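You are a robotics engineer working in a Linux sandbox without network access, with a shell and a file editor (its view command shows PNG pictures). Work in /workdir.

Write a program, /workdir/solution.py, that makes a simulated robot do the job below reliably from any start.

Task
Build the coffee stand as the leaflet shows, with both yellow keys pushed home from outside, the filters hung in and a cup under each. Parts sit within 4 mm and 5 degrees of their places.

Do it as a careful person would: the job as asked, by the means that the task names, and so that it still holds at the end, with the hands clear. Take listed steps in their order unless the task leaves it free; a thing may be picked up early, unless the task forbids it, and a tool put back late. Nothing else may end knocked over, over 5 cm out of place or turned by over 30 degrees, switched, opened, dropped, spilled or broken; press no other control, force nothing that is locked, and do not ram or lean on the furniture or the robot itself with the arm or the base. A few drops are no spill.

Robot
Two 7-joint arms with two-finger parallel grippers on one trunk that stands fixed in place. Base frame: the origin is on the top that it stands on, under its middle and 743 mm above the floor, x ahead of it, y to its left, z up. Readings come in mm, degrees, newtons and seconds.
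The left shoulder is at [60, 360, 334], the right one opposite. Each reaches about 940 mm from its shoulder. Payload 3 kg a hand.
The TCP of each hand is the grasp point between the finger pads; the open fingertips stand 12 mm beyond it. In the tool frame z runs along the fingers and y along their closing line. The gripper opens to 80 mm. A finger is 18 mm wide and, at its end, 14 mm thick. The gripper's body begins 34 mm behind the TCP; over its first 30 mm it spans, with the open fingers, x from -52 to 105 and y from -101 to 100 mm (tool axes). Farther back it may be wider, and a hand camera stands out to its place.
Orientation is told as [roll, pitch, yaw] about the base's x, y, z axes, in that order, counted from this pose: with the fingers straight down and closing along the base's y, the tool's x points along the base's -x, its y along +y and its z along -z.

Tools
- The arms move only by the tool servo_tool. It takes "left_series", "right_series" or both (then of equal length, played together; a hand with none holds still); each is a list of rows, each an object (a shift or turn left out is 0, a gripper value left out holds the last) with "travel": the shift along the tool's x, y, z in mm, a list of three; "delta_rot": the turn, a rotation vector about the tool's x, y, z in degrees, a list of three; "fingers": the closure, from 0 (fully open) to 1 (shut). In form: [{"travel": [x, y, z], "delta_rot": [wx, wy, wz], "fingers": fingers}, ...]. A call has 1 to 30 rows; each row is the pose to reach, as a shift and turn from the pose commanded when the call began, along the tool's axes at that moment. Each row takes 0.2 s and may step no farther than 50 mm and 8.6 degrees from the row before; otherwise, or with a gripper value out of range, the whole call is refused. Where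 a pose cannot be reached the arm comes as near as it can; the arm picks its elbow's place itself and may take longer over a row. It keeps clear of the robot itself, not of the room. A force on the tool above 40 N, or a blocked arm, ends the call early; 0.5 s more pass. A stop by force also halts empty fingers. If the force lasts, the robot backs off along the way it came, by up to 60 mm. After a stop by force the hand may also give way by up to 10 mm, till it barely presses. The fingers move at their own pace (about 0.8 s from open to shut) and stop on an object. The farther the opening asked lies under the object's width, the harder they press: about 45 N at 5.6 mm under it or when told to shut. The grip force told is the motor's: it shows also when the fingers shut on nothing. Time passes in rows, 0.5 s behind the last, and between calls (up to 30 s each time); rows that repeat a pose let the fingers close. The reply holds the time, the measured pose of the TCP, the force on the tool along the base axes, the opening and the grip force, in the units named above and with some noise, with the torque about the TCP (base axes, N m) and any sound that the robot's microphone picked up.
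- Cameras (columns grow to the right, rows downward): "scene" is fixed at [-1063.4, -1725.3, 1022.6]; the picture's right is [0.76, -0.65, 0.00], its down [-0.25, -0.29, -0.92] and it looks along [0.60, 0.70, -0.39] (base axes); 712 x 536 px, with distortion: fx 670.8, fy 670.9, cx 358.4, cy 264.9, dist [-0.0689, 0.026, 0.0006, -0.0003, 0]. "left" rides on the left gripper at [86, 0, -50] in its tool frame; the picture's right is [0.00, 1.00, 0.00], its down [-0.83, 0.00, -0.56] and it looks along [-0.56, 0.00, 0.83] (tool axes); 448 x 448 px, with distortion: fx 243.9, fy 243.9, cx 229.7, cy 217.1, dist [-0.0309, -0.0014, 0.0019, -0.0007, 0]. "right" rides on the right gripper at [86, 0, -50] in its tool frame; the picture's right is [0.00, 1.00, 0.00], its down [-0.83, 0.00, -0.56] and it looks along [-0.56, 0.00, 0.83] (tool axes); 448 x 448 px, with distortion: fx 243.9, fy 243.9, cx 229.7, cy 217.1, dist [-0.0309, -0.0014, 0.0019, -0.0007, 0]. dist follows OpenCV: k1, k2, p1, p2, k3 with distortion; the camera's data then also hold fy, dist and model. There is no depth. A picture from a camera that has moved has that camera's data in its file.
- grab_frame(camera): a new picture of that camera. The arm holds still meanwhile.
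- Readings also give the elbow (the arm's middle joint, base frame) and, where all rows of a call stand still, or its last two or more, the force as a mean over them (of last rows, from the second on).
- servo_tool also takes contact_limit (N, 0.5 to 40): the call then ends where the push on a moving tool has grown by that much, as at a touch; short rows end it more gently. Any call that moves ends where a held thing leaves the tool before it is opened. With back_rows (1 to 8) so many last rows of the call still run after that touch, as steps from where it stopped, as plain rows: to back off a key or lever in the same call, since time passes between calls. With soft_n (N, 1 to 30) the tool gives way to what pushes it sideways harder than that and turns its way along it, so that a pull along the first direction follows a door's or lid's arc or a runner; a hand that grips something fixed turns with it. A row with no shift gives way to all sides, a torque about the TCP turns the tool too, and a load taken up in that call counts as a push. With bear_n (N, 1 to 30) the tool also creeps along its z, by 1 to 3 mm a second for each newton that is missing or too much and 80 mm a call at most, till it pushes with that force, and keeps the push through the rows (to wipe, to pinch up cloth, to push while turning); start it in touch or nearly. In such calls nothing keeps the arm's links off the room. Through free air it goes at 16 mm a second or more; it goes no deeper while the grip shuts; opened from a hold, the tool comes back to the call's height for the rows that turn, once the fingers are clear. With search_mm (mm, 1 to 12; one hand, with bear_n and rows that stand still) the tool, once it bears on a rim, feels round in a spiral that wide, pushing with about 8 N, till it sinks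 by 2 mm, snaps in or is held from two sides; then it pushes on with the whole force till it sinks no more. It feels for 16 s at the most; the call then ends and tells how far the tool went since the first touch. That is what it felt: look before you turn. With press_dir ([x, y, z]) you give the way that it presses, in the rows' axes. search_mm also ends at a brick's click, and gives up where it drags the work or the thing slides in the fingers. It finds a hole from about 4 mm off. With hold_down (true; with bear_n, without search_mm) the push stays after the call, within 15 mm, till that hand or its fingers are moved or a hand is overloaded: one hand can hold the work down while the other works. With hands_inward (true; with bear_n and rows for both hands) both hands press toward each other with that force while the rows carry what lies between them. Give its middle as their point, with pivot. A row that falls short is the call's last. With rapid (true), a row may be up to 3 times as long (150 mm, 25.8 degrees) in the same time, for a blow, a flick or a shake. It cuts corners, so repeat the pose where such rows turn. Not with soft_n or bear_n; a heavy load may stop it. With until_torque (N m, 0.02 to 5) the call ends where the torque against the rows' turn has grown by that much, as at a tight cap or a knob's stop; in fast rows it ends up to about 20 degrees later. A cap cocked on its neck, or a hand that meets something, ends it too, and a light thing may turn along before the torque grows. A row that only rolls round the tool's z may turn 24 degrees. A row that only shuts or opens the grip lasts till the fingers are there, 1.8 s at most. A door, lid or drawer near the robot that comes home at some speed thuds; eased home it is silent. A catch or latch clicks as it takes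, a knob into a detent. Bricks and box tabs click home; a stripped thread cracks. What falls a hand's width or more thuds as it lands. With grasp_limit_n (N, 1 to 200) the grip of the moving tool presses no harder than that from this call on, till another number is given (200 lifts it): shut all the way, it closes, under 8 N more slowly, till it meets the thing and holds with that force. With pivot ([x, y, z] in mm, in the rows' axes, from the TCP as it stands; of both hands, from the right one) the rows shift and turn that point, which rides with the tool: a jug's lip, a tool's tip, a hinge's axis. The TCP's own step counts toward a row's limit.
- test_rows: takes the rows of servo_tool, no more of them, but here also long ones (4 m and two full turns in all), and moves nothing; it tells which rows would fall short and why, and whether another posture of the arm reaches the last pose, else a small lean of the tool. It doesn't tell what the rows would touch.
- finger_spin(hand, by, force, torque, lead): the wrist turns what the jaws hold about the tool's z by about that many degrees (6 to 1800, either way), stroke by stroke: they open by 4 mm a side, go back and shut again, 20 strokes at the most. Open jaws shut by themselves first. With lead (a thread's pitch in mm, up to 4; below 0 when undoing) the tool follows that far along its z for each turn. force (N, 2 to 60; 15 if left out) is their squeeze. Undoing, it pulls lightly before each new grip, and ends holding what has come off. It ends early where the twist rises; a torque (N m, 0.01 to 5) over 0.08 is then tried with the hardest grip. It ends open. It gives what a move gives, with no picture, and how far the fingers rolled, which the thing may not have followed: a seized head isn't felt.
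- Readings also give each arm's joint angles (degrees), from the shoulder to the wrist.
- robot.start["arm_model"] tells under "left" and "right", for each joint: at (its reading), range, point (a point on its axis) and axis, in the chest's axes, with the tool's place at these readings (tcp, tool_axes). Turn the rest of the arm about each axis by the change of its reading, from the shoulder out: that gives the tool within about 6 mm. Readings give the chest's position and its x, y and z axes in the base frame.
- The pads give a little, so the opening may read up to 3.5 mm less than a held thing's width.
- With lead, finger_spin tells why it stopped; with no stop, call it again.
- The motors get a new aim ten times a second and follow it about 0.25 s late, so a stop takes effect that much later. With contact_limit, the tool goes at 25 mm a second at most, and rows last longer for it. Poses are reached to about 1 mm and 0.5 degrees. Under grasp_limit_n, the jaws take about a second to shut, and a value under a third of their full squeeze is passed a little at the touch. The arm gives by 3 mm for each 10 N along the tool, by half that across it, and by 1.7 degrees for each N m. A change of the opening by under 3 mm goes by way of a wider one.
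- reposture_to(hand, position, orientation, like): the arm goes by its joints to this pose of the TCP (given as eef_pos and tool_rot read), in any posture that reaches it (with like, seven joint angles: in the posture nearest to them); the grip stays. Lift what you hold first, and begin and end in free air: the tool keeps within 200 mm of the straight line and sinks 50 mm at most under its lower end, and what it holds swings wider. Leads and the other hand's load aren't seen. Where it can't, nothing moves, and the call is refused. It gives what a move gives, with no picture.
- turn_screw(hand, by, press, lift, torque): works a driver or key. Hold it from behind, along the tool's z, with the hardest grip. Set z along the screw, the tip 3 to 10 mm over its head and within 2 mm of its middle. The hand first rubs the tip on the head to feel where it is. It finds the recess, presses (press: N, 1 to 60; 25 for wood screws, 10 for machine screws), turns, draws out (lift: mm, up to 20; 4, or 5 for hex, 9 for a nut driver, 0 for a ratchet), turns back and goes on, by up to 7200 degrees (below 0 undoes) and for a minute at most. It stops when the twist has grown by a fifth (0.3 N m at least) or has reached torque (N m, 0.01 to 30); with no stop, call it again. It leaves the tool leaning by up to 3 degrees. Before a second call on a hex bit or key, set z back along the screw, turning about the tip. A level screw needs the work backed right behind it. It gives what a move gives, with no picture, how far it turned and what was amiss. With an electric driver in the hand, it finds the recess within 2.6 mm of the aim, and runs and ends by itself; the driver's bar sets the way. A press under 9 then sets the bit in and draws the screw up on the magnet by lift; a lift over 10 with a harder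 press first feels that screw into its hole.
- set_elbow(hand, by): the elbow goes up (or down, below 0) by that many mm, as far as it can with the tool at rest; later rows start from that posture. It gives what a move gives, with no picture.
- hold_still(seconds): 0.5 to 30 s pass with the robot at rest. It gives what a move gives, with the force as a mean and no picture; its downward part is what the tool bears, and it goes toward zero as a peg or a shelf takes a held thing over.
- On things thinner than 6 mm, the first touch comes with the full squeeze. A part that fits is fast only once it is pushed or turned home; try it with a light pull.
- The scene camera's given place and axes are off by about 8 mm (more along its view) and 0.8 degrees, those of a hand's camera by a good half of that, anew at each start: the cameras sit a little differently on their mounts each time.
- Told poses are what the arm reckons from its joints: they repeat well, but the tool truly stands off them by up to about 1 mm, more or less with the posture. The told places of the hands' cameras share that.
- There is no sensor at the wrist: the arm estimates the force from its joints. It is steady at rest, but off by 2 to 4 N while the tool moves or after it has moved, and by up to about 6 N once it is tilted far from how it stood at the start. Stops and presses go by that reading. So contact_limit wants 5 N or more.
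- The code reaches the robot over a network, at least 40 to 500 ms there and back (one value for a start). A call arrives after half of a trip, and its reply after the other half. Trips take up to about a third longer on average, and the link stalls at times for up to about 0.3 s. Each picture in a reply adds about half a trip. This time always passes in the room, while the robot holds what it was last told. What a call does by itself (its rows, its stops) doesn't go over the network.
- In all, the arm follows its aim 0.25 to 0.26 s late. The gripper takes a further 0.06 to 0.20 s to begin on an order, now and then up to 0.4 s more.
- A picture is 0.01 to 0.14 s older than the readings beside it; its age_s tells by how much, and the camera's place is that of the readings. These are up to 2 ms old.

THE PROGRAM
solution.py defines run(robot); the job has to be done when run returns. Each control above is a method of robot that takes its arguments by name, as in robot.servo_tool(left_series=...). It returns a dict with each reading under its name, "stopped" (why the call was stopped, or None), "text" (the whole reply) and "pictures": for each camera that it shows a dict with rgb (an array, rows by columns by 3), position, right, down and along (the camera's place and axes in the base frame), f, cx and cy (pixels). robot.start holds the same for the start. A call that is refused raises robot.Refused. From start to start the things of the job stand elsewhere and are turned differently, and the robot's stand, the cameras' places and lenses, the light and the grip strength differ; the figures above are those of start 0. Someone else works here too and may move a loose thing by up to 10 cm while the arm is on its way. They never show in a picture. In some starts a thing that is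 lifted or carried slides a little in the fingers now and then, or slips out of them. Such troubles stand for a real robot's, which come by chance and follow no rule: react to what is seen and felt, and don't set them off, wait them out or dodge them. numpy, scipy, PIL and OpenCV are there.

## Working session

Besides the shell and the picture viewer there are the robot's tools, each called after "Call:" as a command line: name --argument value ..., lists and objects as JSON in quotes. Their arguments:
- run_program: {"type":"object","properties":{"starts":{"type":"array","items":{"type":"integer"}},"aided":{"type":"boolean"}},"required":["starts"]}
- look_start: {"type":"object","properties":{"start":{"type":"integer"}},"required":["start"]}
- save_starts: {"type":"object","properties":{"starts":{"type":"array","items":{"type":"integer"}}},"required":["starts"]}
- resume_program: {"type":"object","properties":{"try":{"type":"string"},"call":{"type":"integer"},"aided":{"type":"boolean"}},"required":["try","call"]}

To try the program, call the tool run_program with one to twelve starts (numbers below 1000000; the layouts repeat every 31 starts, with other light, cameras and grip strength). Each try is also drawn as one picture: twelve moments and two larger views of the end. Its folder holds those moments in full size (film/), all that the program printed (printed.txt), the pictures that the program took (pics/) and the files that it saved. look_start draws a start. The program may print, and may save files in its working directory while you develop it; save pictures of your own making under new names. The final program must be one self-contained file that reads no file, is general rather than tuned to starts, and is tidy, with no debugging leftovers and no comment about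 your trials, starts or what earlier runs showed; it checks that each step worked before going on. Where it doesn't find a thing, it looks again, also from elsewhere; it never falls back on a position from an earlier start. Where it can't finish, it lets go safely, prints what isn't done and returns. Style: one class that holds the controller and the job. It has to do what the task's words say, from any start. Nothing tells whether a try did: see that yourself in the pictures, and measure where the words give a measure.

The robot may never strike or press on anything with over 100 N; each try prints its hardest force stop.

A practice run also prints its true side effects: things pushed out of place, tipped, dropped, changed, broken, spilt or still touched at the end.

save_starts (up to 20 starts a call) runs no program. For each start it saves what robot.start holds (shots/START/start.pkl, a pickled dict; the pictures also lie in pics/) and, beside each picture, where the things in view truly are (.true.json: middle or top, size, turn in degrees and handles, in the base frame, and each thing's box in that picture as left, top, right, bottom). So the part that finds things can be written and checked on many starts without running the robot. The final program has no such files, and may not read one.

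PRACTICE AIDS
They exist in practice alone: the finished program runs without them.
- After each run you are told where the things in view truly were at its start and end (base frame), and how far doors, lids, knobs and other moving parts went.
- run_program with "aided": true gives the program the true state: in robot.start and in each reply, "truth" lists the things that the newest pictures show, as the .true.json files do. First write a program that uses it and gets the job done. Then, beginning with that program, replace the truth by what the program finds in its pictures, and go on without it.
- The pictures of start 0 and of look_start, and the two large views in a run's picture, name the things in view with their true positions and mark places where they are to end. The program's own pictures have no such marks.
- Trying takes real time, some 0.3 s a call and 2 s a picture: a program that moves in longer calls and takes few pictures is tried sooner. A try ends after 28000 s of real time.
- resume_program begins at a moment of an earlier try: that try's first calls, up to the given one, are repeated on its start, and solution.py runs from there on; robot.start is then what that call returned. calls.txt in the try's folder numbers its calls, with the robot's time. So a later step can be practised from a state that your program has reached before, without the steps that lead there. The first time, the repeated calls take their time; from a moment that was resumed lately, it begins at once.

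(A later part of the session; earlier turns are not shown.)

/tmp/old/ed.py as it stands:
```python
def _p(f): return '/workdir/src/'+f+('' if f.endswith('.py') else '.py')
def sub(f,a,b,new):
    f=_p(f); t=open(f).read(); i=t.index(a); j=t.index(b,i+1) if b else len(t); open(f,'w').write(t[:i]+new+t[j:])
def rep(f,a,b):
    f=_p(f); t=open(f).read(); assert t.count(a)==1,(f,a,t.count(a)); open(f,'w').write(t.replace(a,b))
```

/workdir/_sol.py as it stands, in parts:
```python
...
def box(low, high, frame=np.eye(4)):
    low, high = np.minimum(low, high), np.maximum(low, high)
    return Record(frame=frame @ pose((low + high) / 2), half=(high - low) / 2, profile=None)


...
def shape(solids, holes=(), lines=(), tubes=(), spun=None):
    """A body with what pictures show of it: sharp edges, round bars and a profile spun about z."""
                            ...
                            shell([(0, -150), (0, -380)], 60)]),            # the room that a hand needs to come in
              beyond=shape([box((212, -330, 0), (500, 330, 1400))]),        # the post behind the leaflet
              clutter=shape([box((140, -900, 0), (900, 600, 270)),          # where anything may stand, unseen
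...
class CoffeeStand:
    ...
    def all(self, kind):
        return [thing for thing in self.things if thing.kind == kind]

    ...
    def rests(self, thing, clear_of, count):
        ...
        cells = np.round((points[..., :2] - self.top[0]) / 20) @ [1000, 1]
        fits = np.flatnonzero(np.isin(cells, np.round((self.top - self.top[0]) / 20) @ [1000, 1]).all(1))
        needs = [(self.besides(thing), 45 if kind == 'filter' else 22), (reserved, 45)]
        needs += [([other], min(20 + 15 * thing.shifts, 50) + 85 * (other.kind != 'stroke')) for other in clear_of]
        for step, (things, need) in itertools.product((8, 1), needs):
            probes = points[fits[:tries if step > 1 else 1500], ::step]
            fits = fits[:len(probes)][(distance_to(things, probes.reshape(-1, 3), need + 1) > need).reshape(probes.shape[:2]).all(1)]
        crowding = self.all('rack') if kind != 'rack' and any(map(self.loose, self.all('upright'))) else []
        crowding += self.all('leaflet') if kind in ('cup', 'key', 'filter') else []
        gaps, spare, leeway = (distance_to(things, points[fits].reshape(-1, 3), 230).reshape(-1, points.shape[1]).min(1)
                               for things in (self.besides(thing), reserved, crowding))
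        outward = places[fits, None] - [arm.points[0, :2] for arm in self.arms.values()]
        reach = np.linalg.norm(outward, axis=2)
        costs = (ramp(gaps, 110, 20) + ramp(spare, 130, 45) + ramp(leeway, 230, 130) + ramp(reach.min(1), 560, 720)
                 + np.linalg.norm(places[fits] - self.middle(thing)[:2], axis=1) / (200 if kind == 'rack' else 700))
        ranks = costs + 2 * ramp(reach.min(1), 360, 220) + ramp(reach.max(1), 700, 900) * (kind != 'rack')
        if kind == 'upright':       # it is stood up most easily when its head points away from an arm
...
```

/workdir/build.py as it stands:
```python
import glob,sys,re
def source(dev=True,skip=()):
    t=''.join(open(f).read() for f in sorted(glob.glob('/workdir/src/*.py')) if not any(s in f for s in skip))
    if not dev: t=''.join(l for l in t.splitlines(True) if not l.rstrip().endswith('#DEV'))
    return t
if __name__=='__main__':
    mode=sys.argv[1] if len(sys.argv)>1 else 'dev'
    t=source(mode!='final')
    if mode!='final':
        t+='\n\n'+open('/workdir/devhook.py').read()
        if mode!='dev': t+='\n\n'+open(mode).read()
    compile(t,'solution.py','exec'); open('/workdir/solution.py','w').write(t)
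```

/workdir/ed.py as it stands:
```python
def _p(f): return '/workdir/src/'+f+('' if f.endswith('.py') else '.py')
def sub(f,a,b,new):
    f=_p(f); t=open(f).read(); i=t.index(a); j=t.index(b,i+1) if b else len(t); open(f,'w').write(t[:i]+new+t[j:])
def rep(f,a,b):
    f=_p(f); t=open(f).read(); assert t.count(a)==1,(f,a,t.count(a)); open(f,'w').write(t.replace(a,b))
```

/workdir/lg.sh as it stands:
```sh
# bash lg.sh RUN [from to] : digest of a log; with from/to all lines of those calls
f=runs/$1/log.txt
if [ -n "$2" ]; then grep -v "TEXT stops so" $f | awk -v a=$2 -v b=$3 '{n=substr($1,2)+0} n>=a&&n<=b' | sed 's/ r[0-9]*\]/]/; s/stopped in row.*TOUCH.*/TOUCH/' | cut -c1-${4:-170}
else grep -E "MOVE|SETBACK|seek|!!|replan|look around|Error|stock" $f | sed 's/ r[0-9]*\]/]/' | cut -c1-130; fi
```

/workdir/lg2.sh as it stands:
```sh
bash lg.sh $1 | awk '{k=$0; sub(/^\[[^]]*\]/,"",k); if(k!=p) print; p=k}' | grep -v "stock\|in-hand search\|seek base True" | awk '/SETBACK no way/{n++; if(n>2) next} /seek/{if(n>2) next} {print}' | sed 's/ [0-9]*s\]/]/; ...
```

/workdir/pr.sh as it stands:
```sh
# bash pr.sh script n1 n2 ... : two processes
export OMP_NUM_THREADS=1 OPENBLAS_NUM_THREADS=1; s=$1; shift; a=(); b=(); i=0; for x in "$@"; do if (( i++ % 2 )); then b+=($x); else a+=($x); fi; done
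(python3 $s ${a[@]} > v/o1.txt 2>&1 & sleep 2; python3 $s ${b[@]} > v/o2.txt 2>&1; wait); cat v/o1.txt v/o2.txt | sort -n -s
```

View /workdir/v/m.png

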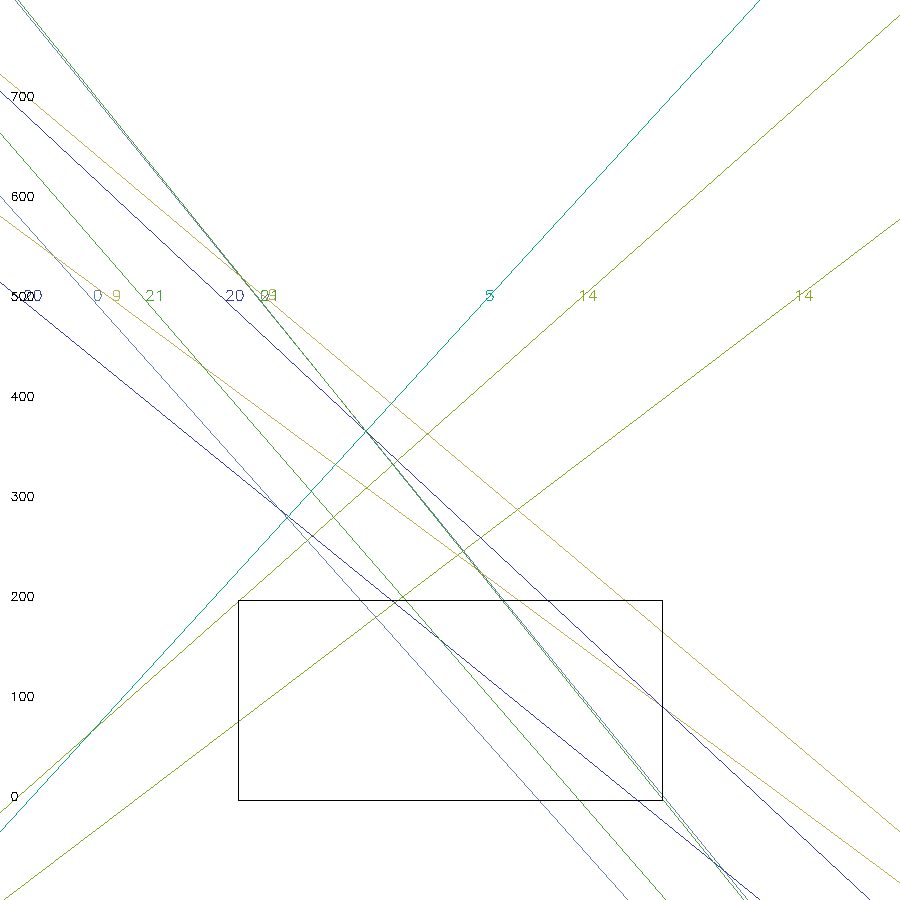

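```bash
cd /workdir; cp -r src /tmp/src_ctx12a; python3 - <<'E'
from ed import *
rep('10_shapes',"beyond=shape([box((212, -330, 0), (500, 330, 1400))]),        # the post behind the leaflet","beyond=shape([box((212, -110, 0), (400, 190, 1400))]),        # the post behind the leaflet")
rep('60_plan',"crowding += self.all('leaflet') if kind in ('cup', 'key', 'filter') else []","crowding += self.all('leaflet') + self.all('trunk') if kind in ('cup', 'key', 'filter') else []")
E
python3 build.py dev; timeout 560 bash pr.sh dry.py 14 21
```

```text
14 192s 20 [ 312. -189.] bo:r0/0 cu:r0/0 ke:r0/0 fi:r17/18 ~ ba:l0/0 FLY ra:r30/30 U:r12/78 U:r34/56 ~ ^ C:l0/0 ~ ~ cu:r0/0 ^ ^^ ~ C:l30/30 B:r24/24 K:l0/0 ke:r45/45 ke:r38/32 K:r30/30 pl pl F:r34/78 fi^r31/79 ~ F:l14/14 FLY ^ ^^ R:r30/30
21 72s 16 [322. -13.] bo:l0/0 ke:r0/0 ba:l0/0 up:r24/24 U:r34/56 U:l34/56 C:l0/0 ^ C:r0/0 B:l0/0 K:r0/0 K:r15/15 pr pl F:r25/52 skim ra:r42/42 fi^r22/64 F:r7/7 skim R:r42/42
```

Call:
run_program --starts '[49,50,53,55,57,58,60,61,45,46,47,36]' --aided true

```text
start 49: the program ran to its end; ended at 1269 s after 834 calls; force stops 2, the hardest at 40 N; side effects: none; picture: runs/021_start49/film.png
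truly, at the start (base frame, mm): coffee stand base middle [170.0, -42.0, 15.0], turned -101.0 degrees; filter board middle [345.0, 200.0, 7.0], turned 3.0 degrees; painted upright middle [241.0, 355.0, 7.0], turned -8.0 degrees; tenon key middle [472.0, -119.0, 11.0], turned 158.0 degrees; enamel cup middle [411.0, 23.0, 29.0], turned -62.0 degrees; cloth filter middle [280.0, -307.0, 64.0], turned -90.0 degrees; painted upright middle [329.0, -263.0, 7.0], turned 34.0 degrees; tenon key middle [277.0, -497.0, 11.0], turned 140.0 degrees; enamel cup middle [337.0, -176.0, 29.0], turned 179.0 degrees; cloth filter middle [483.0, -339.0, 20.0], turned 61.0 degrees; leaflet middle [639.0, -50.0, 133.0], turned -90.0 degrees; filter drying rack middle [320.0, -373.0, 50.0], turned -93.0 degrees
truly, at the end (base frame, mm): coffee stand base middle [327.0, -22.0, 15.0], turned -90.0 degrees; painted upright middle [328.0, -147.0, 124.0], turned -90.0 degrees; enamel cup middle [315.0, -71.0, 56.0], turned 179.0 degrees; tenon key middle [287.0, -664.0, 11.0], turned 126.0 degrees; enamel cup middle [315.0, 33.0, 56.0], turned -178.0 degrees
Giving up: no way to put a cup in its place
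Not done: 1 x cup, 2 x key, 2 x filter

start 50: the program ran to its end; ended at 1302 s after 626 calls; force stops 0; side effects: none; picture: runs/021_start50/film.png
truly, at the start (base frame, mm): coffee stand base middle [249.0, -88.0, 15.0], turned -79.0 degrees; filter board middle [347.0, 161.0, 7.0], turned 3.0 degrees; painted upright middle [245.0, 293.0, 7.0], turned 0.0 degrees; tenon key middle [385.0, 14.0, 11.0], turned 75.0 degrees; enamel cup middle [473.0, -55.0, 29.0], turned -83.0 degrees; cloth filter middle [392.0, -558.0, 17.0], turned 14.0 degrees; painted upright middle [304.0, -352.0, 7.0], turned 54.0 degrees; tenon key middle [488.0, 42.0, 11.0], turned 132.0 degrees; enamel cup middle [436.0, -203.0, 29.0], turned -33.0 degrees; cloth filter middle [416.0, -380.0, 17.0], turned -137.0 degrees; leaflet middle [639.0, -100.0, 133.0], turned -90.0 degrees; filter drying rack middle [302.0, -462.0, 50.0], turned -89.0 degrees
truly, at the end (base frame, mm): coffee stand base middle [306.0, -65.0, 15.0], turned -79.0 degrees; filter board middle [307.0, -65.0, 207.0], turned -79.0 degrees; painted upright middle [283.0, 58.0, 124.0], turned 101.0 degrees; tenon key middle [284.0, 58.0, 225.0], turned 101.0 degrees; enamel cup middle [286.0, -16.0, 56.0], turned -168.0 degrees; cloth filter middle [285.0, -123.0, 179.0], turned -169.0 degrees; painted upright middle [330.0, -188.0, 124.0], turned 101.0 degrees; tenon key middle [330.0, -188.0, 225.0], turned -79.0 degrees; enamel cup middle [305.0, -117.0, 56.0], turned -171.0 degrees; cloth filter middle [267.0, -19.0, 179.0], turned -169.0 degrees
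The coffee stand is built.

start 53: the program ran to its end; ended at 1836 s after 950 calls; force stops 1, the hardest at 40 N; side effects: none; picture: runs/021_start53/film.png
truly, at the start (base frame, mm): coffee stand base middle [225.0, -187.0, 15.0], turned -85.0 degrees; filter board middle [367.0, 60.0, 7.0], turned 1.0 degrees; painted upright middle [316.0, 205.0, 7.0], turned -27.0 degrees; tenon key middle [507.0, -117.0, 11.0], turned 112.0 degrees; enamel cup middle [430.0, -140.0, 29.0], turned -73.0 degrees; cloth filter middle [164.0, -643.0, 54.0], turned 132.0 degrees; painted upright middle [258.0, -419.0, 7.0], turned -16.0 degrees; tenon key middle [474.0, -239.0, 11.0], turned 66.0 degrees; enamel cup middle [384.0, -287.0, 29.0], turned 57.0 degrees; cloth filter middle [398.0, -399.0, 27.0], turned -34.0 degrees; leaflet middle [644.0, -237.0, 133.0], turned -91.0 degrees; filter drying rack middle [205.0, -557.0, 50.0], turned -96.0 degrees
truly, at the end (base frame, mm): coffee stand base middle [316.0, -24.0, 15.0], turned -86.0 degrees; filter board middle [317.0, -24.0, 207.0], turned 94.0 degrees; painted upright middle [308.0, 100.0, 124.0], turned 94.0 degrees; tenon key middle [325.0, -149.0, 225.0], turned -86.0 degrees; enamel cup middle [302.0, 26.0, 56.0], turned -176.0 degrees; cloth filter middle [283.0, 26.0, 179.0], turned -176.0 degrees; painted upright middle [325.0, -149.0, 124.0], turned -86.0 degrees; tenon key middle [308.0, 101.0, 225.0], turned 98.0 degrees; enamel cup middle [308.0, -76.0, 56.0], turned -176.0 degrees; cloth filter middle [288.0, -79.0, 179.0], turned -176.0 degrees
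The coffee stand is built.

start 55: the program ran to its end; ended at 1220 s after 719 calls; force stops 0; side effects: none; picture: runs/021_start55/film.png
truly, at the start (base frame, mm): coffee stand base middle [262.0, -108.0, 15.0], turned -88.0 degrees; filter board middle [234.0, 136.0, 7.0], turned -172.0 degrees; painted upright middle [311.0, 263.0, 7.0], turned 8.0 degrees; tenon key middle [372.0, -7.0, 11.0], turned -45.0 degrees; enamel cup middle [468.0, -3.0, 29.0], turned -137.0 degrees; cloth filter middle [214.0, -502.0, 17.0], turned -52.0 degrees; painted upright middle [270.0, -325.0, 7.0], turned 7.0 degrees; tenon key middle [511.0, -277.0, 11.0], turned 76.0 degrees; enamel cup middle [425.0, -144.0, 29.0], turned -154.0 degrees; cloth filter middle [532.0, -479.0, 17.0], turned 55.0 degrees; filter drying rack middle [351.0, -440.0, 50.0], turned -87.0 degrees; leaflet middle [639.0, -100.0, 133.0], turned -90.0 degrees
truly, at the end (base frame, mm): coffee stand base middle [346.0, -73.0, 15.0], turned -89.0 degrees; filter board middle [346.0, -73.0, 207.0], turned 91.0 degrees; painted upright middle [348.0, -198.0, 124.0], turned 91.0 degrees; tenon key middle [348.0, -198.0, 225.0], turned -89.0 degrees; enamel cup middle [334.0, -22.0, 56.0], turned -178.0 degrees; cloth filter middle [314.0, -21.0, 179.0], turned -179.0 degrees; painted upright middle [344.0, 52.0, 124.0], turned 91.0 degrees; tenon key middle [343.0, 52.0, 225.0], turned 91.0 degrees; enamel cup middle [335.0, -124.0, 56.0], turned 179.0 degrees; cloth filter middle [315.0, -125.0, 179.0], turned -179.0 degrees
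The coffee stand is built.

start 57: the program ran to its end; ended at 1177 s after 656 calls; force stops 0; side effects: none; picture: runs/021_start57/film.png
truly, at the start (base frame, mm): coffee stand base middle [225.0, -162.0, 15.0], turned 87.0 degrees; filter board middle [354.0, 92.0, 7.0], turned -1.0 degrees; painted upright middle [343.0, 225.0, 7.0], turned 4.0 degrees; tenon key middle [344.0, -236.0, 11.0], turned -36.0 degrees; enamel cup middle [394.0, -91.0, 29.0], turned -118.0 degrees; cloth filter middle [172.0, -516.0, 65.0], turned -115.0 degrees; painted upright middle [324.0, -365.0, 7.0], turned 0.0 degrees; tenon key middle [454.0, -5.0, 11.0], turned -26.0 degrees; enamel cup middle [463.0, -208.0, 29.0], turned -110.0 degrees; cloth filter middle [266.0, -560.0, 65.0], turned -115.0 degrees; leaflet middle [645.0, -153.0, 133.0], turned -91.0 degrees; filter drying rack middle [233.0, -509.0, 50.0], turned -115.0 degrees
truly, at the end (base frame, mm): coffee stand base middle [345.0, -66.0, 15.0], turned 90.0 degrees; filter board middle [346.0, -66.0, 207.0], turned 90.0 degrees; painted upright middle [346.0, 59.0, 124.0], turned -90.0 degrees; tenon key middle [346.0, 60.0, 225.0], turned 90.0 degrees; enamel cup middle [334.0, -14.0, 56.0], turned 179.0 degrees; cloth filter middle [314.0, -14.0, 179.0], turned 180.0 degrees; painted upright middle [345.0, -191.0, 124.0], turned -90.0 degrees; tenon key middle [345.0, -191.0, 225.0], turned -90.0 degrees; enamel cup middle [334.0, -118.0, 56.0], turned 177.0 degrees; cloth filter middle [314.0, -119.0, 179.0], turned -180.0 degrees
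The coffee stand is built.

start 58: the program ran to its end; ended at 1245 s after 601 calls; force stops 0; side effects: none; picture: runs/021_start58/film.png
truly, at the start (base frame, mm): coffee stand base middle [227.0, -109.0, 15.0], turned -77.0 degrees; filter board middle [307.0, 130.0, 7.0], turned 3.0 degrees; painted upright middle [259.0, 281.0, 7.0], turned 18.0 degrees; tenon key middle [469.0, -18.0, 11.0], turned 48.0 degrees; enamel cup middle [457.0, -106.0, 29.0], turned 140.0 degrees; cloth filter middle [224.0, -525.0, 17.0], turned 158.0 degrees; painted upright middle [342.0, -328.0, 7.0], turned 25.0 degrees; tenon key middle [381.0, -136.0, 11.0], turned 95.0 degrees; enamel cup middle [441.0, -236.0, 29.0], turned 77.0 degrees; cloth filter middle [420.0, -352.0, 31.0], turned -166.0 degrees; filter drying rack middle [333.0, -438.0, 50.0], turned -93.0 degrees; leaflet middle [644.0, -107.0, 133.0], turned -90.0 degrees
truly, at the end (base frame, mm): coffee stand base middle [359.0, -110.0, 15.0], turned -90.0 degrees; filter board middle [360.0, -110.0, 207.0], turned -90.0 degrees; painted upright middle [359.0, 15.0, 124.0], turned -90.0 degrees; tenon key middle [360.0, 15.0, 225.0], turned 90.0 degrees; enamel cup middle [348.0, -58.0, 56.0], turned 180.0 degrees; cloth filter middle [329.0, -162.0, 179.0], turned -180.0 degrees; painted upright middle [359.0, -235.0, 124.0], turned -90.0 degrees; tenon key middle [360.0, -235.0, 225.0], turned -90.0 degrees; enamel cup middle [348.0, -162.0, 56.0], turned -180.0 degrees; cloth filter middle [329.0, -54.0, 179.0], turned 168.0 degrees
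The coffee stand is built.

start 60: the program ran to its end; ended at 1231 s after 722 calls; force stops 0; side effects: none; picture: runs/021_start60/film.png
truly, at the start (base frame, mm): coffee stand base middle [288.0, -183.0, 15.0], turned -92.0 degrees; filter board middle [358.0, 48.0, 7.0], turned 1.0 degrees; painted upright middle [285.0, 204.0, 7.0], turned -23.0 degrees; tenon key middle [498.0, -128.0, 11.0], turned 33.0 degrees; enamel cup middle [421.0, -113.0, 29.0], turned -96.0 degrees; cloth filter middle [144.0, -579.0, 62.0], turned 147.0 degrees; painted upright middle [273.0, -395.0, 7.0], turned -5.0 degrees; tenon key middle [443.0, -498.0, 11.0], turned -101.0 degrees; enamel cup middle [423.0, -222.0, 29.0], turned 107.0 degrees; cloth filter middle [324.0, -546.0, 65.0], turned -85.0 degrees; leaflet middle [639.0, -200.0, 133.0], turned -90.0 degrees; filter drying rack middle [269.0, -518.0, 50.0], turned -85.0 degrees
truly, at the end (base frame, mm): coffee stand base middle [340.0, -43.0, 15.0], turned -90.0 degrees; filter board middle [340.0, -43.0, 207.0], turned 90.0 degrees; painted upright middle [340.0, 82.0, 124.0], turned -90.0 degrees; tenon key middle [339.0, -169.0, 225.0], turned -90.0 degrees; enamel cup middle [329.0, 8.0, 56.0], turned -178.0 degrees; cloth filter middle [309.0, 8.0, 179.0], turned 180.0 degrees; painted upright middle [339.0, -168.0, 124.0], turned -90.0 degrees; tenon key middle [340.0, 82.0, 225.0], turned 90.0 degrees; enamel cup middle [328.0, -94.0, 56.0], turned 179.0 degrees; cloth filter middle [310.0, -95.0, 179.0], turned 180.0 degrees
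The coffee stand is built.

start 61: the program ran to its end; ended at 813 s after 501 calls; force stops 0; side effects: none; picture: runs/021_start61/film.png
truly, at the start (base frame, mm): coffee stand base middle [223.0, -202.0, 15.0], turned -95.0 degrees; filter board middle [307.0, 37.0, 7.0], turned 0.0 degrees; painted upright middle [274.0, 208.0, 7.0], turned 5.0 degrees; tenon key middle [364.0, -118.0, 11.0], turned 142.0 degrees; enamel cup middle [480.0, -131.0, 29.0], turned 32.0 degrees; cloth filter middle [140.0, -589.0, 65.0], turned -103.0 degrees; painted upright middle [262.0, -411.0, 7.0], turned -4.0 degrees; tenon key middle [441.0, -461.0, 11.0], turned 144.0 degrees; enamel cup middle [451.0, -332.0, 29.0], turned -117.0 degrees; cloth filter middle [242.0, -613.0, 65.0], turned -103.0 degrees; leaflet middle [639.0, -200.0, 133.0], turned -90.0 degrees
truly, at the end (base frame, mm): coffee stand base middle [355.0, -85.0, 15.0], turned -90.0 degrees; filter board middle [355.0, -85.0, 207.0], turned -90.0 degrees; painted upright middle [355.0, -210.0, 124.0], turned 90.0 degrees; tenon key middle [355.0, -210.0, 225.0], turned -90.0 degrees; enamel cup middle [344.0, -136.0, 56.0], turned -179.0 degrees; cloth filter middle [323.0, -137.0, 179.0], turned -180.0 degrees; painted upright middle [355.0, 40.0, 124.0], turned 90.0 degrees; tenon key middle [355.0, 40.0, 225.0], turned 90.0 degrees; enamel cup middle [342.0, -34.0, 56.0], turned -180.0 degrees; cloth filter middle [324.0, -33.0, 179.0], turned 180.0 degrees
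The coffee stand is built.

start 45: the program ran to its end; ended at 1296 s after 734 calls; force stops 0; side effects: none; picture: runs/021_start45/film.png
truly, at the start (base frame, mm): coffee stand base middle [300.0, -260.0, 15.0], turned -72.0 degrees; filter board middle [194.0, -15.0, 7.0], turned 50.0 degrees; painted upright middle [164.0, 112.0, 7.0], turned 42.0 degrees; tenon key middle [436.0, -9.0, 11.0], turned -42.0 degrees; enamel cup middle [391.0, -83.0, 29.0], turned 32.0 degrees; cloth filter middle [445.0, -475.0, 21.0], turned 44.0 degrees; painted upright middle [509.0, -386.0, 7.0], turned 23.0 degrees; tenon key middle [600.0, -205.0, 11.0], turned -155.0 degrees; enamel cup middle [482.0, -146.0, 29.0], turned -73.0 degrees; cloth filter middle [751.0, -313.0, 17.0], turned -77.0 degrees; leaflet middle [579.0, 34.0, 133.0], turned -45.0 degrees; filter drying rack middle [586.0, -464.0, 50.0], turned -43.0 degrees
truly, at the end (base frame, mm): coffee stand base middle [309.0, -190.0, 15.0], turned -72.0 degrees; filter board middle [309.0, -190.0, 207.0], turned -72.0 degrees; painted upright middle [271.0, -71.0, 124.0], turned -72.0 degrees; tenon key middle [271.0, -70.0, 225.0], turned 108.0 degrees; enamel cup middle [282.0, -144.0, 56.0], turned -162.0 degrees; cloth filter middle [261.0, -147.0, 179.0], turned -161.0 degrees; painted upright middle [347.0, -309.0, 124.0], turned 108.0 degrees; tenon key middle [348.0, -309.0, 225.0], turned -73.0 degrees; enamel cup middle [314.0, -244.0, 56.0], turned -161.0 degrees; cloth filter middle [292.0, -250.0, 179.0], turned -162.0 degrees
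The coffee stand is built.

start 46: the program ran to its end; ended at 987 s after 581 calls; force stops 0; side effects: none; picture: runs/021_start46/film.png
truly, at the start (base frame, mm): coffee stand base middle [236.0, -175.0, 15.0], turned -90.0 degrees; filter board middle [355.0, 45.0, 7.0], turned 0.0 degrees; painted upright middle [237.0, 208.0, 7.0], turned 34.0 degrees; tenon key middle [377.0, -31.0, 11.0], turned 7.0 degrees; enamel cup middle [434.0, -123.0, 29.0], turned -160.0 degrees; cloth filter middle [262.0, -452.0, 64.0], turned -100.0 degrees; painted upright middle [328.0, -444.0, 7.0], turned -10.0 degrees; tenon key middle [468.0, -566.0, 11.0], turned 90.0 degrees; enamel cup middle [447.0, -287.0, 29.0], turned 121.0 degrees; cloth filter middle [294.0, -637.0, 17.0], turned 14.0 degrees; leaflet middle [624.0, -309.0, 133.0], turned -92.0 degrees; filter drying rack middle [188.0, -540.0, 50.0], turned -84.0 degrees
truly, at the end (base frame, mm): coffee stand base middle [333.0, -31.0, 15.0], turned -90.0 degrees; filter board middle [334.0, -31.0, 207.0], turned 90.0 degrees; painted upright middle [333.0, 94.0, 124.0], turned 90.0 degrees; tenon key middle [333.0, -157.0, 225.0], turned -90.0 degrees; enamel cup middle [322.0, 21.0, 56.0], turned 180.0 degrees; cloth filter middle [303.0, 21.0, 179.0], turned 180.0 degrees; painted upright middle [333.0, -156.0, 124.0], turned -90.0 degrees; tenon key middle [333.0, 94.0, 225.0], turned 90.0 degrees; enamel cup middle [322.0, -82.0, 56.0], turned 179.0 degrees; cloth filter middle [301.0, -83.0, 179.0], turned 180.0 degrees
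The coffee stand is built.

start 47: the program ran to its end; ended at 1250 s after 711 calls; force stops 0; side effects: none; picture: runs/021_start47/film.png
truly, at the start (base frame, mm): coffee stand base middle [269.0, -76.0, 15.0], turned -91.0 degrees; filter board middle [337.0, 150.0, 7.0], turned -1.0 degrees; painted upright middle [358.0, 273.0, 7.0], turned -11.0 degrees; tenon key middle [448.0, -230.0, 11.0], turned 0.0 degrees; enamel cup middle [444.0, -11.0, 29.0], turned 2.0 degrees; cloth filter middle [338.0, -291.0, 31.0], turned -149.0 degrees; painted upright middle [327.0, -298.0, 7.0], turned -24.0 degrees; tenon key middle [482.0, -343.0, 11.0], turned 95.0 degrees; enamel cup middle [436.0, -89.0, 29.0], turned 180.0 degrees; cloth filter middle [157.0, -494.0, 44.0], turned 91.0 degrees; leaflet middle [609.0, -144.0, 133.0], turned -89.0 degrees; filter drying rack middle [281.0, -442.0, 50.0], turned -93.0 degrees
truly, at the end (base frame, mm): coffee stand base middle [318.0, -5.0, 15.0], turned -90.0 degrees; filter board middle [317.0, -5.0, 207.0], turned -90.0 degrees; painted upright middle [317.0, 120.0, 124.0], turned 90.0 degrees; tenon key middle [317.0, 122.0, 225.0], turned 88.0 degrees; enamel cup middle [307.0, -58.0, 56.0], turned 180.0 degrees; cloth filter middle [287.0, 50.0, 179.0], turned 180.0 degrees; painted upright middle [318.0, -130.0, 124.0], turned -90.0 degrees; tenon key middle [318.0, -132.0, 225.0], turned -88.0 degrees; enamel cup middle [306.0, 47.0, 56.0], turned -180.0 degrees; cloth filter middle [287.0, -56.0, 179.0], turned -180.0 degrees
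The coffee stand is built.

start 36: the program ran to its end; ended at 1166 s after 736 calls; force stops 0; side effects: none; picture: runs/021_start36/film.png
truly, at the start (base frame, mm): coffee stand base middle [234.0, -93.0, 15.0], turned -102.0 degrees; filter board middle [340.0, 153.0, 7.0], turned -4.0 degrees; painted upright middle [400.0, 291.0, 7.0], turned -13.0 degrees; tenon key middle [473.0, 44.0, 11.0], turned 99.0 degrees; enamel cup middle [381.0, 0.0, 29.0], turned -89.0 degrees; cloth filter middle [251.0, -420.0, 17.0], turned 36.0 degrees; painted upright middle [343.0, -310.0, 7.0], turned -1.0 degrees; tenon key middle [397.0, -220.0, 11.0], turned -173.0 degrees; enamel cup middle [446.0, -150.0, 29.0], turned 3.0 degrees; cloth filter middle [523.0, -542.0, 17.0], turned -107.0 degrees; leaflet middle [631.0, -68.0, 133.0], turned -93.0 degrees; filter drying rack middle [369.0, -462.0, 50.0], turned -91.0 degrees
truly, at the end (base frame, mm): coffee stand base middle [319.0, -10.0, 15.0], turned -90.0 degrees; filter board middle [318.0, -9.0, 207.0], turned 90.0 degrees; painted upright middle [318.0, 115.0, 124.0], turned 90.0 degrees; tenon key middle [318.0, 117.0, 225.0], turned 90.0 degrees; enamel cup middle [307.0, -61.0, 56.0], turned 179.0 degrees; cloth filter middle [287.0, -62.0, 179.0], turned -180.0 degrees; painted upright middle [318.0, -135.0, 124.0], turned -90.0 degrees; tenon key middle [318.0, -135.0, 225.0], turned -90.0 degrees; enamel cup middle [307.0, 42.0, 56.0], turned -180.0 degrees; cloth filter middle [287.0, 42.0, 179.0], turned 180.0 degrees
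The coffee stand is built.
```

```bash
cd /workdir; bash lg2.sh 021_start49 200 | head -150
```

```text
[35] MOVE cup left to rest [480.3 426.4 0. ] cost 4.4 w 55.5
[55] MOVE cup right to rest [ 372.6 -669.9 0. ] cost 5.0 w 55.5
[77] MOVE key right to rest [ 608.6 -493. 0. ] cost 4.7 w 16
[98] MOVE base left to rest [326.6 -19.1 -0. ] cost 0.3 w 43
[123] MOVE filter left to rest [371.7 508.5 37.5] cost 11.4 w 13.5
[156] seek filter True [384.9 552.7 17.7] [-0.3 0.9 0.3] 0.75 False
[156] MOVE filter left to rest [599.3 357.6 53.5] cost 8.4 w 13.5
[189] seek filter True [566.4 390. 19.7] [-0.3 -0.9 0.3] 0.72 False
[189] MOVE rack left to rest [ 413.8 -451.6 0. ] cost 8.4 w 38
[217] seek rack True [ 414.1 -452.3 50. ] [-0. 0. 1.] 0.93 False
[217] MOVE upright right to 1 True [326.2 106.1 10. ] cost 2.6 w 50
[228] SETBACK the upright slipped out of the fingers
[243] seek upright True [253.8 345.9 7.4] [0. 0. 1.] 0.78 False
[243] MOVE upright left to 1 True [326.2 106.1 10. ] cost 3.0 w 50
[269] MOVE upright right to -1 True [ 327.3 -143.9 10. ] cost 4.1 w 50
[285] SETBACK the upright slipped out of the fingers
[299] seek upright True [283. 329.9 7. ] [ 0. -0. 1.] 0.84 False
[299] MOVE upright right to -1 True [ 327.3 -143.9 10. ] cost 6.1 w 50
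[342] MOVE cup left to -1 True [327. -70.9 27. ] cost 0.4 w 55.5
[368] MOVE cup right to 1 True [326.5 33.1 27. ] cost 0.4 w 55.5
[395] MOVE board left to -1 True [326.8 -18.9 200. ] cost 2.3 w 38
[411] !! stopped left [ -2.1 -6.8 -4.1 133.3 -148.9 -26.5 -112.9] [ 44.5 -17.7 15. 146.1 -24.8 41.2 -103.1]
[418] !! stopped left [ -61.1 -20.9 51.7 136.9 -122.1 -14.2 -130.1] [ 44.5 -17.7 15. 146.1 -24.8 41.2 -103.1]
[418] SETBACK holding no free way for the left arm
[419] !! stopped left [ -61.1 -20.9 51.7 136.9 -122.1 -14.2 -130.1] [ 44.5 -17.7 15. 146.1 -24.8 41.2 -103.1]
[424] !! stopped left [ -23.9 -39.1 23.7 151. -116.7 -20.9 -130. ] [ 44.5 -17.7 15. 146.1 -24.8 41.2 -103.1]
[425] SETBACK holding no free way for the left arm
[426] !! stopped left [ -23.9 -39.1 23.7 151. -116.7 -20.9 -130. ] [ 44.5 -17.7 15. 146.1 -24.8 41.2 -103.1]
[429] SETBACK holding no free way for the left arm
[430] !! stopped left [ -23.9 -39.1 23.7 151. -116.7 -20.9 -130. ] [ 20.9 6.4 -2.1 149.4 -40.7 37. -41.6]
[444] MOVE board right to -1 True [326.8 -18.9 200. ] cost 0.4 w 38
[471] MOVE key right to 1 True [326.2 113.1 214. ] cost 0.6 w 16
[495] MOVE rack right to rest [ 506.3 -546.6 0. ] cost 13.9 w 38
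[519] seek rack True [ 506. -545.8 50. ] [-0. -0. 1.] 0.93 False
[519] MOVE key right to -1 True [ 327.4 -150.9 214. ] cost 1.9 w 16
[532] SETBACK holding the stand is not as it was
[569] seek cup True [316.1 -71.4 58.8] [0. 0. 1.] 0.72 False
[580] seek key True [327.2 103.2 225. ] [-0. -0. 1.] 0.77 True
[580] SETBACK no way to put a cup in its place
[589] seek cup True [316.2 -71.1 58.8] [0. 0. 1.] 0.71 False
[589] SETBACK no way to put a cup in its place
[599] seek cup True [316.3 -71.1 58.8] [0. 0. 1.] 0.69 False
[798] MOVE rack right to None True [ 318.6 -374.7 0. ] cost 4.1 w 38
```

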